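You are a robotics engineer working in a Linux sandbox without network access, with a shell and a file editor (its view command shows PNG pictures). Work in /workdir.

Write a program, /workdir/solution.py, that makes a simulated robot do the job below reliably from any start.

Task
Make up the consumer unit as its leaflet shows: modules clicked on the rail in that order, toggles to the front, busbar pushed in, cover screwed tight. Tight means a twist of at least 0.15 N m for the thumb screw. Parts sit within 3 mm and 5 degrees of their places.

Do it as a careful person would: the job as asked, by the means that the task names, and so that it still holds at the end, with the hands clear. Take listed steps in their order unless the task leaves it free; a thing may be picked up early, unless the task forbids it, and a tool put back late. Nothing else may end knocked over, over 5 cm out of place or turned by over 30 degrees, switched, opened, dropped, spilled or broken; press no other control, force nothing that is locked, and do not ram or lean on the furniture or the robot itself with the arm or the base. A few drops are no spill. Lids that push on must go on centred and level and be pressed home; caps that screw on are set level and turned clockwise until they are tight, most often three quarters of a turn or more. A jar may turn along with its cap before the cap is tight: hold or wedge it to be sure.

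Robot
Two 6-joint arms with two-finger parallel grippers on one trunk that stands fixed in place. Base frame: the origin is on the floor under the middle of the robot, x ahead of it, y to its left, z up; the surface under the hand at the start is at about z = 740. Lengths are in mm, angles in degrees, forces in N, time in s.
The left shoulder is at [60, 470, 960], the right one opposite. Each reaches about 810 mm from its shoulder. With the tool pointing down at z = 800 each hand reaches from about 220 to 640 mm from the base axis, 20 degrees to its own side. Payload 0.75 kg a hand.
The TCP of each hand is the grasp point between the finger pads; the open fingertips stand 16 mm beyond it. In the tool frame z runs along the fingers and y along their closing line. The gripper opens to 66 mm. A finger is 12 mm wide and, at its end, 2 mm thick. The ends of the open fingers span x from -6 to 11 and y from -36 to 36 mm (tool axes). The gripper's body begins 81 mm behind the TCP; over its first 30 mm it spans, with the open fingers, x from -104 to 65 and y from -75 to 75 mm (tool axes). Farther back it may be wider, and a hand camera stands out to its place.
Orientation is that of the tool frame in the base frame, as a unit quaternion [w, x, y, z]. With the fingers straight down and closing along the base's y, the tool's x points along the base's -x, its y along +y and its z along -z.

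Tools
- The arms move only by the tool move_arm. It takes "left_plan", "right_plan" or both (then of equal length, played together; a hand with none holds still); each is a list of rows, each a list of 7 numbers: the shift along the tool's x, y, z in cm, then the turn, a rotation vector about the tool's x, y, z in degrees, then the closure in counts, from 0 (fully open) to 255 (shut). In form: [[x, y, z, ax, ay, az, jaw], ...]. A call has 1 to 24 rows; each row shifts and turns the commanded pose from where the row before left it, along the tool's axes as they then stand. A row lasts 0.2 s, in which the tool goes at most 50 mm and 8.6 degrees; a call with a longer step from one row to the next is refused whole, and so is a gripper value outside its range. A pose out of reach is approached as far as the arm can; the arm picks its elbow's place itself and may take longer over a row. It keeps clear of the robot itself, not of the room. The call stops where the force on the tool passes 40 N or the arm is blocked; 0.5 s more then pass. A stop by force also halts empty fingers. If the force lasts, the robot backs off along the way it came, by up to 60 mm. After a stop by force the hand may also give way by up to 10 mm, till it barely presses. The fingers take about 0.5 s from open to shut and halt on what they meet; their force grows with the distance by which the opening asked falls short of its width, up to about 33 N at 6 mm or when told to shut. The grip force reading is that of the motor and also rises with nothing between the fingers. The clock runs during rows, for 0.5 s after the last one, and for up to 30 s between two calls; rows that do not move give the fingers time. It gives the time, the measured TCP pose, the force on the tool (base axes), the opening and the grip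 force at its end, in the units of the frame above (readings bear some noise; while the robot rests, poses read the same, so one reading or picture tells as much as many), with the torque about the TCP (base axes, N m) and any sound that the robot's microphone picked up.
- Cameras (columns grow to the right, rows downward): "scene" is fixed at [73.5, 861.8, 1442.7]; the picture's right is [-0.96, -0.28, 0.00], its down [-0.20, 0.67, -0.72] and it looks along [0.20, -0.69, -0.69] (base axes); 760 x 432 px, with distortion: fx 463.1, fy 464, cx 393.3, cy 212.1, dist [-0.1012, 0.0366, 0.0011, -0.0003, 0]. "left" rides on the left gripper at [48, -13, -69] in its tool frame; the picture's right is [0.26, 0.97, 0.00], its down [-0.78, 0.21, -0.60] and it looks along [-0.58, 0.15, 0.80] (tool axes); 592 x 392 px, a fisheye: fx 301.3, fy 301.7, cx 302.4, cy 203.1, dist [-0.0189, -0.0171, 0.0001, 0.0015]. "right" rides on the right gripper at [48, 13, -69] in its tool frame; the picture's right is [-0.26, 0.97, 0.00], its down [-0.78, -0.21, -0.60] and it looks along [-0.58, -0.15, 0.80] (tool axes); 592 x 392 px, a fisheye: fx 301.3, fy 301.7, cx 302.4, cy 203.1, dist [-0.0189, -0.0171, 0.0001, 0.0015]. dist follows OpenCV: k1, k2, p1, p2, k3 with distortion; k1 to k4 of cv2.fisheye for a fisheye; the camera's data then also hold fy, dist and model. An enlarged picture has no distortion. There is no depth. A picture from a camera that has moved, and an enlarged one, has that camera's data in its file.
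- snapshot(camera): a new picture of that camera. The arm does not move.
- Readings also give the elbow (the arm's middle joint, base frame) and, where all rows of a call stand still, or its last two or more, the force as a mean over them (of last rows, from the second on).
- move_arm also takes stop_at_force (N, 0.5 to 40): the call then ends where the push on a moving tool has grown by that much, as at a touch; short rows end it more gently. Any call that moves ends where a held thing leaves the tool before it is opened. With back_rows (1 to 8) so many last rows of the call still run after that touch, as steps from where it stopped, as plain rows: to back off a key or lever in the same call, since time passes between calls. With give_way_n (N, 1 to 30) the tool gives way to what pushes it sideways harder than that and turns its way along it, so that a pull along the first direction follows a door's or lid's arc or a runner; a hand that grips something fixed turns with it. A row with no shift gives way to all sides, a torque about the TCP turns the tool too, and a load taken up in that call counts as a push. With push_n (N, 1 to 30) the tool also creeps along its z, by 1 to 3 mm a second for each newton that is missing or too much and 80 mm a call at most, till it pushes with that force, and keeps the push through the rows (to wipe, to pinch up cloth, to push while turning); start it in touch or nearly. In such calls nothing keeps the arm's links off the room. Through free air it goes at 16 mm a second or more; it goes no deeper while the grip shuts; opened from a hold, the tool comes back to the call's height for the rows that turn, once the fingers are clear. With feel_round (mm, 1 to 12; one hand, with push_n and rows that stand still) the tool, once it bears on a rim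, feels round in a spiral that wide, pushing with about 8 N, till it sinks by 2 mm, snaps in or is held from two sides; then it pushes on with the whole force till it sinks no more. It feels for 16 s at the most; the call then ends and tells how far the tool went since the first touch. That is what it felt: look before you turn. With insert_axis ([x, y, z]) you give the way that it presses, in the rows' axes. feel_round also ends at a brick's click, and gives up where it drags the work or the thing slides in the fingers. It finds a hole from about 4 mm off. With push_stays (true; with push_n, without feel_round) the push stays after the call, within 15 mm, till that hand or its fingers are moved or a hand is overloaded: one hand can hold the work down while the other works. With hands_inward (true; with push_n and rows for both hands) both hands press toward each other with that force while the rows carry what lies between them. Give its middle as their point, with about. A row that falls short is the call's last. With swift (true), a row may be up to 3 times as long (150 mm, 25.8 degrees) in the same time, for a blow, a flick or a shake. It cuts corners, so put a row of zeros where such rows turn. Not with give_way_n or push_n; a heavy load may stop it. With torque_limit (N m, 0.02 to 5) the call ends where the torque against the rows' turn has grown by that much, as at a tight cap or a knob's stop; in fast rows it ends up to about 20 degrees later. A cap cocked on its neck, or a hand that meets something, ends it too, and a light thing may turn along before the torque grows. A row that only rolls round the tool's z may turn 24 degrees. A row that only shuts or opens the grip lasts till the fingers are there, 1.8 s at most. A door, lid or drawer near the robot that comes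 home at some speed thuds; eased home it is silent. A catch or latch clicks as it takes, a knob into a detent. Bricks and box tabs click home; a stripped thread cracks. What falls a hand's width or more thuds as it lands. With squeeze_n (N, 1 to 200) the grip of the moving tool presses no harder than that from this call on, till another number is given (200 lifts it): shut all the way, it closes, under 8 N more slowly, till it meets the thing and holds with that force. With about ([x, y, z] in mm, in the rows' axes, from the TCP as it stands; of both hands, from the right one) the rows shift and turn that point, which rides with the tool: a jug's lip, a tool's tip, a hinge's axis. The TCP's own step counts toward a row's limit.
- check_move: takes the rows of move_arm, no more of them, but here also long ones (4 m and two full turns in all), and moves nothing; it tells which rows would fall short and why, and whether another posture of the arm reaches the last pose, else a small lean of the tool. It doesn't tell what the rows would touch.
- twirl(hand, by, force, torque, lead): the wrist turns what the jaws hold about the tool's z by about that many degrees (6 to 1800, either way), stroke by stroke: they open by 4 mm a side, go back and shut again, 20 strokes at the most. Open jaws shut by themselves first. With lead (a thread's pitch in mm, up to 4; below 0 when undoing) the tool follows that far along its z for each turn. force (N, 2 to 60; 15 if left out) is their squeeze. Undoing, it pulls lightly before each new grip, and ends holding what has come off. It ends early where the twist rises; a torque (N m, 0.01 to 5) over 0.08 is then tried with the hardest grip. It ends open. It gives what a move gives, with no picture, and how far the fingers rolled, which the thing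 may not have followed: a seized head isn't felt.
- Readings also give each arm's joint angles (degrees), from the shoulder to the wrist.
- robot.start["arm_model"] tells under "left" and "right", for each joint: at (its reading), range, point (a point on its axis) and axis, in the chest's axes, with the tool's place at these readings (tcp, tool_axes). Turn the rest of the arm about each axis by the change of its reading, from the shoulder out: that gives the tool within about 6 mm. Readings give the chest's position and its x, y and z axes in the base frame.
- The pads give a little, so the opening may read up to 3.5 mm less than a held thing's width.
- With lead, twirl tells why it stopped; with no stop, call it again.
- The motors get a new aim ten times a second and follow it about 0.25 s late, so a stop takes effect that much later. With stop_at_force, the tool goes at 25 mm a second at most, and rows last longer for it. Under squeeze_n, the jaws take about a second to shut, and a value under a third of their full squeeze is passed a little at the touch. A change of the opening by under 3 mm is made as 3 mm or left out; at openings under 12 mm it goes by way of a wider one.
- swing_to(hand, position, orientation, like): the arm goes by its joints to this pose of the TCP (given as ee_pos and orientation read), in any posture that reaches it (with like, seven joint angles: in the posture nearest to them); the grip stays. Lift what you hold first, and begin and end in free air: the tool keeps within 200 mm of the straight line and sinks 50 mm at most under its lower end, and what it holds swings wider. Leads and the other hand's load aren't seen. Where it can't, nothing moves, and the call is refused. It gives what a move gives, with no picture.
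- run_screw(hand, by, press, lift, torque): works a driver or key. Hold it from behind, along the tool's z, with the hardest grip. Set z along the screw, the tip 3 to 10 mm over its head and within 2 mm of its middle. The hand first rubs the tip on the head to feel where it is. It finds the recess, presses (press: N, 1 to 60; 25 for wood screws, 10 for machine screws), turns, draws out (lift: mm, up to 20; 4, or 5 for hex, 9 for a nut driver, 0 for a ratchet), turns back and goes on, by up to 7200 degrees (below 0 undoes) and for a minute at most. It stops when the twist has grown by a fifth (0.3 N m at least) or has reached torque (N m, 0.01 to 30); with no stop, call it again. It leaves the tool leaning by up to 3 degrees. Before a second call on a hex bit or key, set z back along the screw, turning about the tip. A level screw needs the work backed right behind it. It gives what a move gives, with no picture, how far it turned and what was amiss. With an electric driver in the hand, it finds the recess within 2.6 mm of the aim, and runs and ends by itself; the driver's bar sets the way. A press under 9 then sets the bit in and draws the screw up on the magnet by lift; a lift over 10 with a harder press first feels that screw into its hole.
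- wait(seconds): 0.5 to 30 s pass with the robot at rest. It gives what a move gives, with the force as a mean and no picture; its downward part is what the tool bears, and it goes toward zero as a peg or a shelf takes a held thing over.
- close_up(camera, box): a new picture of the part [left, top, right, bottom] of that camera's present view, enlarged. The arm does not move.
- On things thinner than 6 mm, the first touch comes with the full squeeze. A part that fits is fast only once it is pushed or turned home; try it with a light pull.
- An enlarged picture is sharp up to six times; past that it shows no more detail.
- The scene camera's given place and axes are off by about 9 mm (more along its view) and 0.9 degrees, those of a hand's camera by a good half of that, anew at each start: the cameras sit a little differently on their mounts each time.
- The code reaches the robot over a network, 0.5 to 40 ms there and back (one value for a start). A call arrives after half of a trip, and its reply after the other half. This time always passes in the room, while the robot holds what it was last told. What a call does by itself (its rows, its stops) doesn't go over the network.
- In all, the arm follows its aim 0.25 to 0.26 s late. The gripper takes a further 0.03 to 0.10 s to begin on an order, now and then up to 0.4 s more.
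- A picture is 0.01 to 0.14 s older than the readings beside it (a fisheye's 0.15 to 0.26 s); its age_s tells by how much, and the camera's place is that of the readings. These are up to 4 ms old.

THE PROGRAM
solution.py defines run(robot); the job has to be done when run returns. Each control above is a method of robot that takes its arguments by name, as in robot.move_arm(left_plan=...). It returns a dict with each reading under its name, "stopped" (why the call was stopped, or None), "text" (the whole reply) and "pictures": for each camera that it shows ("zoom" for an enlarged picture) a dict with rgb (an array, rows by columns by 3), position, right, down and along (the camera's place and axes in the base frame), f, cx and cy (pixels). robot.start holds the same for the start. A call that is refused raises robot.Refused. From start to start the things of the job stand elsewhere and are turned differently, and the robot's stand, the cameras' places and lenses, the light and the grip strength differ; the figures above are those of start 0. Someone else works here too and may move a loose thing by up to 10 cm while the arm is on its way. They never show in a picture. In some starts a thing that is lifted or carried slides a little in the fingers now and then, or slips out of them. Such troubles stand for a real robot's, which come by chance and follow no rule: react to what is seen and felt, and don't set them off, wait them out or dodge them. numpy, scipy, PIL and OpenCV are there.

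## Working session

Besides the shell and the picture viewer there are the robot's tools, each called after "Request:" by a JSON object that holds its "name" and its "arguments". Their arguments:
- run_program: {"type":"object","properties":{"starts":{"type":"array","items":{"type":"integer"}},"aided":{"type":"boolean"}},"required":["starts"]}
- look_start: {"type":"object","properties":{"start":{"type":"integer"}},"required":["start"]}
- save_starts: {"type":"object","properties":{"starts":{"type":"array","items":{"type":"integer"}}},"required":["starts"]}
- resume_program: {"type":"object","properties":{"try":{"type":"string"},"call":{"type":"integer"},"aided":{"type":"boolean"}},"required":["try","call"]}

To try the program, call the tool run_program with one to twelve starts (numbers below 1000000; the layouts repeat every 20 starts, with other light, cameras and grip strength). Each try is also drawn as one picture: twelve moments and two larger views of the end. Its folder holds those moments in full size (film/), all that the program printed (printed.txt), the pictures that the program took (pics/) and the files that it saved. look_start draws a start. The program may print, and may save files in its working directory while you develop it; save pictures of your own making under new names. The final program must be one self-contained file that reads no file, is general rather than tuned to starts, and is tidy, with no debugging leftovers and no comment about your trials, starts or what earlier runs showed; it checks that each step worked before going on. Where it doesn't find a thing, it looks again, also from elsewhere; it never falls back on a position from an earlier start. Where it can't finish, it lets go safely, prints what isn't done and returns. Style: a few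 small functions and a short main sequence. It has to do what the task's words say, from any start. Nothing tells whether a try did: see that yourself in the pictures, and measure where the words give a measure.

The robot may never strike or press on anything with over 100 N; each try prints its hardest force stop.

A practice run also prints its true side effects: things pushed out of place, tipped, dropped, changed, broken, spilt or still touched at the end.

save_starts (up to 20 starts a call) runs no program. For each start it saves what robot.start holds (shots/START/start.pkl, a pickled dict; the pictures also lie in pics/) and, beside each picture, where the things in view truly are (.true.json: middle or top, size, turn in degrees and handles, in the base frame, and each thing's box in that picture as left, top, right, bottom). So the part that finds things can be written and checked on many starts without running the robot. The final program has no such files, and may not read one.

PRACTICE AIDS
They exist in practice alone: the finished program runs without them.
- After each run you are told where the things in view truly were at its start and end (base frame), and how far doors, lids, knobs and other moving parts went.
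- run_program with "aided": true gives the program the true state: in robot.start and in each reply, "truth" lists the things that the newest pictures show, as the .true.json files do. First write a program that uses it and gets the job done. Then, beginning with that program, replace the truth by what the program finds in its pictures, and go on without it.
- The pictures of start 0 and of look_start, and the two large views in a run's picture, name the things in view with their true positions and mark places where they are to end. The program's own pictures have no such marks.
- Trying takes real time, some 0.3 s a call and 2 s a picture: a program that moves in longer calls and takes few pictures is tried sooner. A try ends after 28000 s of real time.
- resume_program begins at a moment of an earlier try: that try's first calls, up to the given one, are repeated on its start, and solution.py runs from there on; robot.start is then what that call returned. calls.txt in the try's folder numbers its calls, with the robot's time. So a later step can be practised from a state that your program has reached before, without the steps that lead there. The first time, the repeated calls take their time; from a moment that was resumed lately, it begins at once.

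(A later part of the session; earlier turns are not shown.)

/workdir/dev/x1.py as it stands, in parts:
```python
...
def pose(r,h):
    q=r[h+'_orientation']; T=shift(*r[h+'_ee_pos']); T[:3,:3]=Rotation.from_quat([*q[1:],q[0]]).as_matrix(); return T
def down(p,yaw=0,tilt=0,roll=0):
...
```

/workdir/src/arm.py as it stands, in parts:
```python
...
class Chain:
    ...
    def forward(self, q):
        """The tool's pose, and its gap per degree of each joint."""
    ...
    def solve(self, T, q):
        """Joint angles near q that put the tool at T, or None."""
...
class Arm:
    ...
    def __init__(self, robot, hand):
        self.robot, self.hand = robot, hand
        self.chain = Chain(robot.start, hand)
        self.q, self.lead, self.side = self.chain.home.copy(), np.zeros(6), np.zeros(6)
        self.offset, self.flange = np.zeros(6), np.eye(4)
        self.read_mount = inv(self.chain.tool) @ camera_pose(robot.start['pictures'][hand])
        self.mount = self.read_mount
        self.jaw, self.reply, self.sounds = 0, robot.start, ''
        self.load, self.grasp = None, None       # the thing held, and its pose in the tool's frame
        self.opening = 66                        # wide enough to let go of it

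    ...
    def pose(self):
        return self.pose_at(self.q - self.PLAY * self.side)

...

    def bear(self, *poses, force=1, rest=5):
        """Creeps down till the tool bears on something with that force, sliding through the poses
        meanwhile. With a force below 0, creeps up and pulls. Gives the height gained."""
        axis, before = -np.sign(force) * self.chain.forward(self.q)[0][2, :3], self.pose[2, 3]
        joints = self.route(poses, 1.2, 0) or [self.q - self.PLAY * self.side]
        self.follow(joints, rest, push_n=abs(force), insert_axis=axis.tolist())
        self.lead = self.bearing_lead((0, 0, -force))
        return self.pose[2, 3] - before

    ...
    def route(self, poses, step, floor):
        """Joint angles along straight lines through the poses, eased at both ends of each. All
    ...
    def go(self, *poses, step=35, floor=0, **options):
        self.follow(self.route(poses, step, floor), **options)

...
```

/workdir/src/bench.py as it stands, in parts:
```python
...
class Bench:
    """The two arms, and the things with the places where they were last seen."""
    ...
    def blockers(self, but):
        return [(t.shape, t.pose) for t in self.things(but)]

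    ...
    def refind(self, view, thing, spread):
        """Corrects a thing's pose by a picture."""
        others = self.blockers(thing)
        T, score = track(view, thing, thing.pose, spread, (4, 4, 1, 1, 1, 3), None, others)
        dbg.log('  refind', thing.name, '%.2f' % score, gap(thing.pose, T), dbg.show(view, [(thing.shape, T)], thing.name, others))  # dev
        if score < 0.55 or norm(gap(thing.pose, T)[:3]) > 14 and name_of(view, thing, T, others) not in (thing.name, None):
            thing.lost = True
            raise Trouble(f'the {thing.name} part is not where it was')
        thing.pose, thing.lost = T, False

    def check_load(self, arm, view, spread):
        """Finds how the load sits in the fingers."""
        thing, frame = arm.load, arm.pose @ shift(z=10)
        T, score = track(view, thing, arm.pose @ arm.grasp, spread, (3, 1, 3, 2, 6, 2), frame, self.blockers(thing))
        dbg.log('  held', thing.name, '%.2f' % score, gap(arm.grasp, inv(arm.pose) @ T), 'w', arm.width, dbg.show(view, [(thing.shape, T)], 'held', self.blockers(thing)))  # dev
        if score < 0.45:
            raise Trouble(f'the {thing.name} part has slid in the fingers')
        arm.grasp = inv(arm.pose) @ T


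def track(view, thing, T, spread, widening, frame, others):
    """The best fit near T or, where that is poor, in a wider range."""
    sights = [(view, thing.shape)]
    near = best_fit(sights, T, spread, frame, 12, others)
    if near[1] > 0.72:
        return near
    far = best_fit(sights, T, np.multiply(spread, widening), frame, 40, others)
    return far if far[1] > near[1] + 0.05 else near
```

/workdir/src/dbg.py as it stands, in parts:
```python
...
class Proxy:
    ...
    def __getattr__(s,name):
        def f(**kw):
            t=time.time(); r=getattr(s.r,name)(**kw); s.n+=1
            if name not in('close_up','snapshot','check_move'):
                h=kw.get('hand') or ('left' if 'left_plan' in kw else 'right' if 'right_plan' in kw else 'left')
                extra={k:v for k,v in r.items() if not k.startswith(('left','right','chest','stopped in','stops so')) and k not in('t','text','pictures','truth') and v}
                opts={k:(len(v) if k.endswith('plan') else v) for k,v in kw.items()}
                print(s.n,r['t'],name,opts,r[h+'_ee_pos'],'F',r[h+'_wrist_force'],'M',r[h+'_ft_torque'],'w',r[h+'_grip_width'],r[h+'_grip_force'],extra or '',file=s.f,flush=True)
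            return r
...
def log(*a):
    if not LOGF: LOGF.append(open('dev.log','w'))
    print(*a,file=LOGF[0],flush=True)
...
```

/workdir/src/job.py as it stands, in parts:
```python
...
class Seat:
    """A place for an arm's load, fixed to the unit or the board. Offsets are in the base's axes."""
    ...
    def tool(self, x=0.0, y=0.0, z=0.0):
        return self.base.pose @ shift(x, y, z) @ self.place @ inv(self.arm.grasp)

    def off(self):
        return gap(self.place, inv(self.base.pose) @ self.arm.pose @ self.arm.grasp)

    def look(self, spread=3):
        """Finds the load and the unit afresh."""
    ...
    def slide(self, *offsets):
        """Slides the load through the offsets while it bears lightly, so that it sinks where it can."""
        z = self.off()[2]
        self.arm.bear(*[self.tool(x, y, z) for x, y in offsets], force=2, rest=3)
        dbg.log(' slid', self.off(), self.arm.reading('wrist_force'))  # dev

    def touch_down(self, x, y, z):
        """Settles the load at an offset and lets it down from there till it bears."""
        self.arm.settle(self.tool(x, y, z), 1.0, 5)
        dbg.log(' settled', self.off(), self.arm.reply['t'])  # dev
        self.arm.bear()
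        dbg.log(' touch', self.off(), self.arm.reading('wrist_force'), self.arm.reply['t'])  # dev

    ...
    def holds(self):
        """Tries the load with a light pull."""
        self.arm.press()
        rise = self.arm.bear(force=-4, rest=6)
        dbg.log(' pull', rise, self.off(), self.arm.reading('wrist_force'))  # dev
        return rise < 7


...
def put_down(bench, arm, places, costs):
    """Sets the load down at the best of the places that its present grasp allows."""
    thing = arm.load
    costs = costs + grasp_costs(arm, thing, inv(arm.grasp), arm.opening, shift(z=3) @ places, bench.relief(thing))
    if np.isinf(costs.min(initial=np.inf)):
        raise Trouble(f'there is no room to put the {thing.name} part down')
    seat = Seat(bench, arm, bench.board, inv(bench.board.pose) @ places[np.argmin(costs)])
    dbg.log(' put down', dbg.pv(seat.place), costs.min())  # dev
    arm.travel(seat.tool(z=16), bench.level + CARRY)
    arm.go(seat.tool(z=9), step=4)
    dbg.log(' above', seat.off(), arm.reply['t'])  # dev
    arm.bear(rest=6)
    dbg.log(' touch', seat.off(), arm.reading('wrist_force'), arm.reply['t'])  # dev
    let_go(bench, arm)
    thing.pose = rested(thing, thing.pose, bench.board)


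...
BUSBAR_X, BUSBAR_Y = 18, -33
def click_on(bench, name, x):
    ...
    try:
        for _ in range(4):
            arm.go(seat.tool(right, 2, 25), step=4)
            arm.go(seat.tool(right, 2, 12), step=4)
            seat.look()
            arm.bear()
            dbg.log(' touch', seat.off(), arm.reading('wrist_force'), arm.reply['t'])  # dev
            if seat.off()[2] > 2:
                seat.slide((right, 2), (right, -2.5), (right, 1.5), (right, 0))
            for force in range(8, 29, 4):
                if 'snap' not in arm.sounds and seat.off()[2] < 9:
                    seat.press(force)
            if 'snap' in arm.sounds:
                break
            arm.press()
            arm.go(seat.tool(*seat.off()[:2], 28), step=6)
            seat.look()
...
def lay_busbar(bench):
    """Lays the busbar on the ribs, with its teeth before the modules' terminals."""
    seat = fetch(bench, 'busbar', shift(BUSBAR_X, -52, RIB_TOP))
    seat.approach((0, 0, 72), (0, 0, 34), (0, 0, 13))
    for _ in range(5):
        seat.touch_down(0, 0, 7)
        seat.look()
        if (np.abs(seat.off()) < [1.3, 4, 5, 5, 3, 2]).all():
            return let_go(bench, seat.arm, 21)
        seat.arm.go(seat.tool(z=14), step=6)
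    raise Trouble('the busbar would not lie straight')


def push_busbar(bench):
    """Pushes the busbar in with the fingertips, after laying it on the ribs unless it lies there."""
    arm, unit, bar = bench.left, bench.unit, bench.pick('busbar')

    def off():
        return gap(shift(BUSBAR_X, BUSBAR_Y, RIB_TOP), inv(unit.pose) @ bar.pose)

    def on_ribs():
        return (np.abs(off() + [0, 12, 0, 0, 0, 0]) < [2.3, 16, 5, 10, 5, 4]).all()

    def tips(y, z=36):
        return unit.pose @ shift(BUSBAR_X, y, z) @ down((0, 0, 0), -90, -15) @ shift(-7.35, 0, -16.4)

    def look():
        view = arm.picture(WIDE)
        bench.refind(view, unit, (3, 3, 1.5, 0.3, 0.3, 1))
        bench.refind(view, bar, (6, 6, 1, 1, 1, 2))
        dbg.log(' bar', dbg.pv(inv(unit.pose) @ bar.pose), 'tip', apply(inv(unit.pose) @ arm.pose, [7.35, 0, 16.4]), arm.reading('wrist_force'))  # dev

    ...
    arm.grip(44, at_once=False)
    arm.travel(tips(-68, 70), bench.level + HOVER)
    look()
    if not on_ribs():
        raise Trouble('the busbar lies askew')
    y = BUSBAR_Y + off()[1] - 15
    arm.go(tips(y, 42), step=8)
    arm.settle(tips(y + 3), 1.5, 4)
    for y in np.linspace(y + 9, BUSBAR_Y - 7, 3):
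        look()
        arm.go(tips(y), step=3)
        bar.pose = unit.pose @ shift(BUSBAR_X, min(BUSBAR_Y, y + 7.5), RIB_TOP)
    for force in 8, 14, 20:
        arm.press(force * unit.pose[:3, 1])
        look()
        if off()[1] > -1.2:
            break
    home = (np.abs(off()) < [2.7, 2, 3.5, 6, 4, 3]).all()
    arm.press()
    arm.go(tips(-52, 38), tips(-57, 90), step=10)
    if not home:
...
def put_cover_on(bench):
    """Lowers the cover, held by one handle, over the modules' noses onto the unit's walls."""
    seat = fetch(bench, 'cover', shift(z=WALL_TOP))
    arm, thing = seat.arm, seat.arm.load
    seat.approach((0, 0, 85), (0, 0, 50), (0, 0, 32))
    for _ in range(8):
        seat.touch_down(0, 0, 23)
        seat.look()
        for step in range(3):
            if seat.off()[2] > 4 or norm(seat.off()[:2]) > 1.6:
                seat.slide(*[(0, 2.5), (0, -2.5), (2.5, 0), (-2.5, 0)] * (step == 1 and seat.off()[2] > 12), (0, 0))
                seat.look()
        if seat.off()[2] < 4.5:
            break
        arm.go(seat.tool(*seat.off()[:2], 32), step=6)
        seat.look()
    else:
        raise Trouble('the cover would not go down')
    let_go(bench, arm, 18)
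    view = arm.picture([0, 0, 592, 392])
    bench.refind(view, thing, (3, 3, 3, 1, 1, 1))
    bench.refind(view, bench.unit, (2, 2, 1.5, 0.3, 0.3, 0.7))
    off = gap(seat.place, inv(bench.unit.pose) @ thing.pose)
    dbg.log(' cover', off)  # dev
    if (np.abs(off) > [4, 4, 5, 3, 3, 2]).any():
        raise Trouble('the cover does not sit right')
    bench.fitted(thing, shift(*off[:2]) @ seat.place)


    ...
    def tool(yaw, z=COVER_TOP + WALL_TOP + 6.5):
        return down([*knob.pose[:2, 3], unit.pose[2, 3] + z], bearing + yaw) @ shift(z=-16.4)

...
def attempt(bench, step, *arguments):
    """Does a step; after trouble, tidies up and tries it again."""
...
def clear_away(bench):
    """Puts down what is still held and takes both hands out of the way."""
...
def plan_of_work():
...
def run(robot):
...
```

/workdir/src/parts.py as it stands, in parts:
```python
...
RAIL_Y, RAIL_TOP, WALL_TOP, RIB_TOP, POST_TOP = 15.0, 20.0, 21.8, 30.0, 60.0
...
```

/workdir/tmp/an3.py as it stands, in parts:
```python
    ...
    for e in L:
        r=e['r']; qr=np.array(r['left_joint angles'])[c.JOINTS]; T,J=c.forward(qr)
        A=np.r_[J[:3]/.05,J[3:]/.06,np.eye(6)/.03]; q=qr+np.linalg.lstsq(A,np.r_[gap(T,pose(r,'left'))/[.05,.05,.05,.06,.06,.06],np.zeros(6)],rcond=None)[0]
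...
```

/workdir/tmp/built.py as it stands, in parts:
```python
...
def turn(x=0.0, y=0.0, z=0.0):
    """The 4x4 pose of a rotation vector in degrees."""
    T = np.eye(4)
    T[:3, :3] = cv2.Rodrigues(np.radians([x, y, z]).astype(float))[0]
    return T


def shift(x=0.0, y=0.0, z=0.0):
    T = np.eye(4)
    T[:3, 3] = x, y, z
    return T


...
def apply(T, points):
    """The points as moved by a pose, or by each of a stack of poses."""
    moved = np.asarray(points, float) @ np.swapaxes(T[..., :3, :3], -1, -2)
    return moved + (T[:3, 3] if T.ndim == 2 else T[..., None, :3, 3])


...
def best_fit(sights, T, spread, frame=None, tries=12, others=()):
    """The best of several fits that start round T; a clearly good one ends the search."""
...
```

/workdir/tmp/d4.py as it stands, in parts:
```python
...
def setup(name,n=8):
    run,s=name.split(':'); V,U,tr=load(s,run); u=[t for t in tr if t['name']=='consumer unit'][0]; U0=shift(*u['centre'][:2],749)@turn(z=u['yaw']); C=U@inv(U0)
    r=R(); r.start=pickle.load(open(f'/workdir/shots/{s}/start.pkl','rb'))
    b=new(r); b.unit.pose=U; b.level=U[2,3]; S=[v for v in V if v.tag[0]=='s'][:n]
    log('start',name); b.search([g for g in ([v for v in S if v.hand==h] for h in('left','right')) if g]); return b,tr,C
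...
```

```bash
cd /workdir; cp -r src old/src_034; python3 - <<'EOF'
import re
def sub(f,a,b,n=1):
    s=open(f).read(); assert s.count(a)>=1,(f,a); assert n==0 or s.count(a)==n,(f,a,s.count(a)); open(f,'w').write(s.replace(a,b))
A,B,J='src/arm.py','src/bench.py','src/job.py'
sub(A,'''    def bear(self, *poses, force=1, rest=5):
        """Creeps down till the tool bears on something with that force, sliding through the poses
        meanwhile. With a force below 0, creeps up and pulls. Gives the height gained."""
        axis, before = -np.sign(force) * self.chain.forward(self.q)[0][2, :3], self.pose[2, 3]
        joints = self.route(poses, 1.2, 0) or [self.q - self.PLAY * self.side]
''','''    def bear(self, depth, *poses, force=2):
        """Creeps down, by about that depth at most, till the tool bears on something with that force, and slides
        through the poses meanwhile. With a force below 0, creeps up and pulls. Gives the height gained."""
        axis, before = -np.sign(force) * self.chain.forward(self.q)[0][2, :3], self.pose[2, 3]
        joints = self.route(poses, 1.2, 0) or [self.q - self.PLAY * self.side]
        rest = max(3, int((depth + 5) / (0.6 * abs(force))) - len(joints))
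''')
sub(J,"self.arm.bear(*[self.tool(x, y, z) for x, y in offsets], force=2, rest=3)","self.arm.bear(z, *[self.tool(x, y, z) for x, y in offsets])")
sub(J,"        self.arm.bear()\n","        self.arm.bear(z)\n")
sub(J,"self.arm.bear(force=-4, rest=6)","self.arm.bear(12, force=-4)")
sub(J,"    arm.bear(rest=6)\n","    arm.bear(12)\n")
sub(J,"            arm.bear()\n","            arm.bear(1)\n")
sub(J,"seat.slide((right, 2), (right, -2.5), (right, 1.5), (right, 0))","seat.slide((right, 2), (right, -2.5), (right, 1.5), (-0.5, -0.3))")
sub(J,"* (step == 1 and seat.off()[2] > 12), (0, 0))","* bool(step == 1 and seat.off()[2] > 12), (0, 0))")
# wider fits
sub(B,'''        others = self.blockers(thing)
        T, score = track(view, thing, thing.pose, spread, (4, 4, 1, 1, 1, 3), None, others)
''','''        others, spreads = self.blockers(thing), [spread, np.multiply(spread, (4, 4, 1, 1, 1, 3)), (7, 7, 3, 8, 8, 4)]
        T, score = track(view, thing, thing.pose, spreads[:2 if thing is self.unit else 3], None, others)
''')
sub(B,'''        thing, frame = arm.load, arm.pose @ shift(z=10)
        T, score = track(view, thing, arm.pose @ arm.grasp, spread, (3, 1, 3, 2, 6, 2), frame, self.blockers(thing))
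''','''        thing, spreads = arm.load, [spread, np.multiply(spread, (3, 1, 3, 2, 6, 2))]
        T, score = track(view, thing, arm.pose @ arm.grasp, spreads, arm.pose @ shift(z=10), self.blockers(thing))
''')
s=open(B).read(); s=s[:s.index('def track(')]+'''def track(view, thing, T, spreads, frame, others):
    """The best fit near T within the first of the spreads or, while that is poor, within the next."""
    best = T, -1.0
    for i, spread in enumerate(spreads):
        if best[1] < 0.72:
            found = best_fit([(view, thing.shape)], T, spread, frame, 30 if i else 12, others)
            best = found if found[1] > best[1] + 0.05 else best
    return best
'''; open(B,'w').write(s)
# busbar
sub(J,"if (np.abs(seat.off()) < [1.3, 4, 5, 5, 3, 2]).all():","if (np.abs(seat.off()) < [1.8, 4, 5, 5, 3, 2]).all():")
sub(J,"< [2.3, 16, 5, 10, 5, 4]).all()","< [3.2, 16, 7, 10, 5, 4]).all()")
sub(J,'''    def tips(y, z=36):
        return unit.pose @ shift(BUSBAR_X, y, z) @''','''    def tips(y, z=36, x=0.0):
        return unit.pose @ shift(BUSBAR_X + x, y, z) @''')
sub(J,'''    for y in np.linspace(y + 9, BUSBAR_Y - 7, 3):
        look()
        arm.go(tips(y), step=3)
        bar.pose = unit.pose @ shift(BUSBAR_X, min(BUSBAR_Y, y + 7.5), RIB_TOP)
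''','''    for y in np.linspace(y + 8, BUSBAR_Y - 7, 5):
        look()
        x = apply(inv(tips(y)), arm.pose[:3, 3]) @ tips(y)[:3, :3].T @ unit.pose[:3, 0]
        arm.go(tips(y, x=np.clip(x - 1.3 * off()[0], -6, 6)), step=2)
        bar.pose = unit.pose @ shift(BUSBAR_X + off()[0], min(BUSBAR_Y, y + 7.5), RIB_TOP)
''')
sub(J,"x = apply(inv(tips(y)), arm.pose[:3, 3]) @ tips(y)[:3, :3].T @ unit.pose[:3, 0]","x = gap(tips(y), arm.pose)[:3] @ unit.pose[:3, 0]")
sub(J,'''"""Pushes the busbar in with the fingertips, after laying it on the ribs unless it lies there."""''','''"""Pushes the busbar in with the fingertips, steering it sideways as it goes. Unless it lies on the ribs, lays it there first."""''')
EOF
cat > tmp/smoke.py <<'EOF'
"""runs the whole job on a kinematic fake robot, with perception mocked: catches python errors"""
from d4 import *
import job,bench as BB
class Fake:
    class Refused(Exception): pass
    def __init__(s,start,rng): s.start=start; s.t=0; s.rng=rng; s.st={}; s.seat=None
    def attach(s,b):
        s.b=b
        for a in b.arms: s.st[a.hand]=dict(cmd=a.chain.tool.copy(),q=a.chain.home.copy(),w=66.,a=a)
    def reply(s,heard=None):
        r={'t':s.t,'stopped':None,'heard':heard}
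        for h,st in s.st.items():
            T=st['cmd']; q=st['a'].chain.solve(T,st['q']); assert q is not None; st['q']=q
            x,y,z,w=Rotation.from_matrix(T[:3,:3]).as_quat()
            r.update({h+'_ee_pos':T[:3,3].tolist(),h+'_orientation':[w,x,y,z],h+'_joint angles':np.insert(q,2,0).tolist(),h+'_grip_width':st['w'],h+'_grip_force':0,h+'_wrist_force':[0,0,0],h+'_ft_torque':[0,0,s.rng.choice([.03,.3],p=[.5,.5])]})
        return r
    def move_arm(s,left_plan=None,right_plan=None,push_n=None,insert_axis=None,**kw):
        h='left' if left_plan else 'right'; rows=left_plan or right_plan; st=s.st[h]; assert 1<=len(rows)<=24
        for r in rows:
            assert norm(r[:3])<=5 and (norm(r[3:6])<=8.6 or (norm(r[:5])==0 and abs(r[5])<=24)),r
            st['cmd']=st['cmd']@shift(*np.array(r[:3])*10)@turn(*r[3:6]); st['q']=st['a'].chain.solve(st['cmd'],st['q'])
            st['w']=s.span if r[6]==255 else float(np.interp(r[6],[0,90,170,255],[65.9,42.9,21.9,0]))
        s.t+=.2*len(rows)+.5
        if push_n:
            ax=st['cmd'][:3,:3]@insert_axis; d=3*push_n*(.2*len(rows)+.5)
            if ax[2]<0: d=np.clip(s.seat.off()[2]-s.rng.choice([0,0,6,17]),0,d)
            else: d=s.rng.choice([1,1,d])
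            st['cmd']=shift(*ax*d)@st['cmd']
        return s.reply('snap' if s.rng.random()<.15 else None)
    def close_up(s,camera,box):
        assert 0<=box[0]<box[2]<=592 and 0<=box[1]<box[3]<=392,box
        st=s.st[camera]; T=st['cmd']@st['a'].read_mount
        return {'pictures':{'zoom':dict(rgb=np.zeros((8,8,3),np.uint8),position=T[:3,3],right=T[:3,0],down=T[:3,1],along=T[:3,2],f=1,cx=1,cy=1)}}
for nm in sys.argv[1:]:
    b,tr,C=setup(nm,24); rng=np.random.default_rng(1); F=Fake(b.left.robot.start,rng); F.attach(b)
    for a in b.arms: a.robot=F; a.reply=F.reply(); a.band=lambda q:(np.zeros(6),np.zeros(6)); a.strain=lambda q,f:np.zeros(6)
    b.calibrated=list(b.arms); b.working=b.left
    def track(view,thing,T,*a):
        if rng.random()<.02: return T,.3
        if thing.name=='screw' and not any(thing is t for t in b.loose): return T@shift(z=-3),.9
        return T@shift(*rng.normal(size=2)*.3),.9
    BB.track=track; dbg.show=lambda *a:0
    def survey(s):
        for t in s.unit,*s.loose: t.lost=False
    Bench.survey=survey
    if not hasattr(job,'take0'): job.take0=job.take; job.init0=Seat.__init__
    def take(b,a,th,g): F.span=g.span; job.take0(b,a,th,g)
    job.take=take
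    def init(s,*a): job.init0(s,*a); F.seat=s
    Seat.__init__=init
    t=time.time()
    for what,*step in plan_of_work()[1:]:
        log('STEP',what)
        try: attempt(b,*step)
        except Trouble as e: print('FAILED',what,e); break
    clear_away(b); print(nm,'sim',F.t,'real',time.time()-t)
EOF
cd tmp/a; /usr/bin/time -v python3 ../smoke.py 034:9 2>&1 | grep -v "^\s" ; python3 - <<'EOF'
import subprocess,resource
subprocess.run('python3 ../smoke.py 034:9',shell=True); print(resource.getrusage(resource.RUSAGE_CHILDREN).ru_maxrss/1e3,'MB')
EOF
```

```text
bash: line 342: /usr/bin/time: No such file or directory
Trouble: the yellow part has slid in the fingers.
034:9 sim 964.3000000000035 real 17.689367294311523
352.572 MB
```

```bash
cd /workdir; sed -i 's/^N=\[0\]/N=[0]; cv2.setNumThreads(0)/' src/dbg.py; sed -i "s#shots/{s}/start.pkl#shots/{int(s)%20}/start.pkl#" tmp/d4.py
cat tmp/v.py | head -20
```

```text
import sys; sys.path.insert(0,'/workdir/src')
from dbg import *
import glob
def load(s,run=None):
    f=sorted(glob.glob(f'/workdir/runs/{run or "0[2-3]?"}_start{s}/log0.pkl'))[-1]
    LOG,U,tr=pickle.load(open(f,'rb'))
    V=[]
    for l in LOG:
        v=View(dict(rgb=l['rgb'],f=l['f'],cx=l['c'][0],cy=l['c'][1]),l['pose'],[(finger_blocker(l['width']),l['tool'])]); v.tag=l['tag']; v.hand=l['hand']; V.append(v)
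    return V,U,tr
def sheet(ims,cols,size,out='/workdir/tmp/a.png'):
    T=[]
    for im in ims:
        k=size/max(im.shape[:2]); im=cv2.resize(im,None,fx=k,fy=k,interpolation=cv2.INTER_AREA); t=np.zeros((size,size,3),np.uint8); t[:im.shape[0],:im.shape[1]]=im[:size,:size]; T.append(t)
    while len(T)%cols: T.append(T[0]*0)
    cv2.imwrite(out,np.vstack([np.hstack(T[i:i+cols]) for i in range(0,len(T),cols)]))
```

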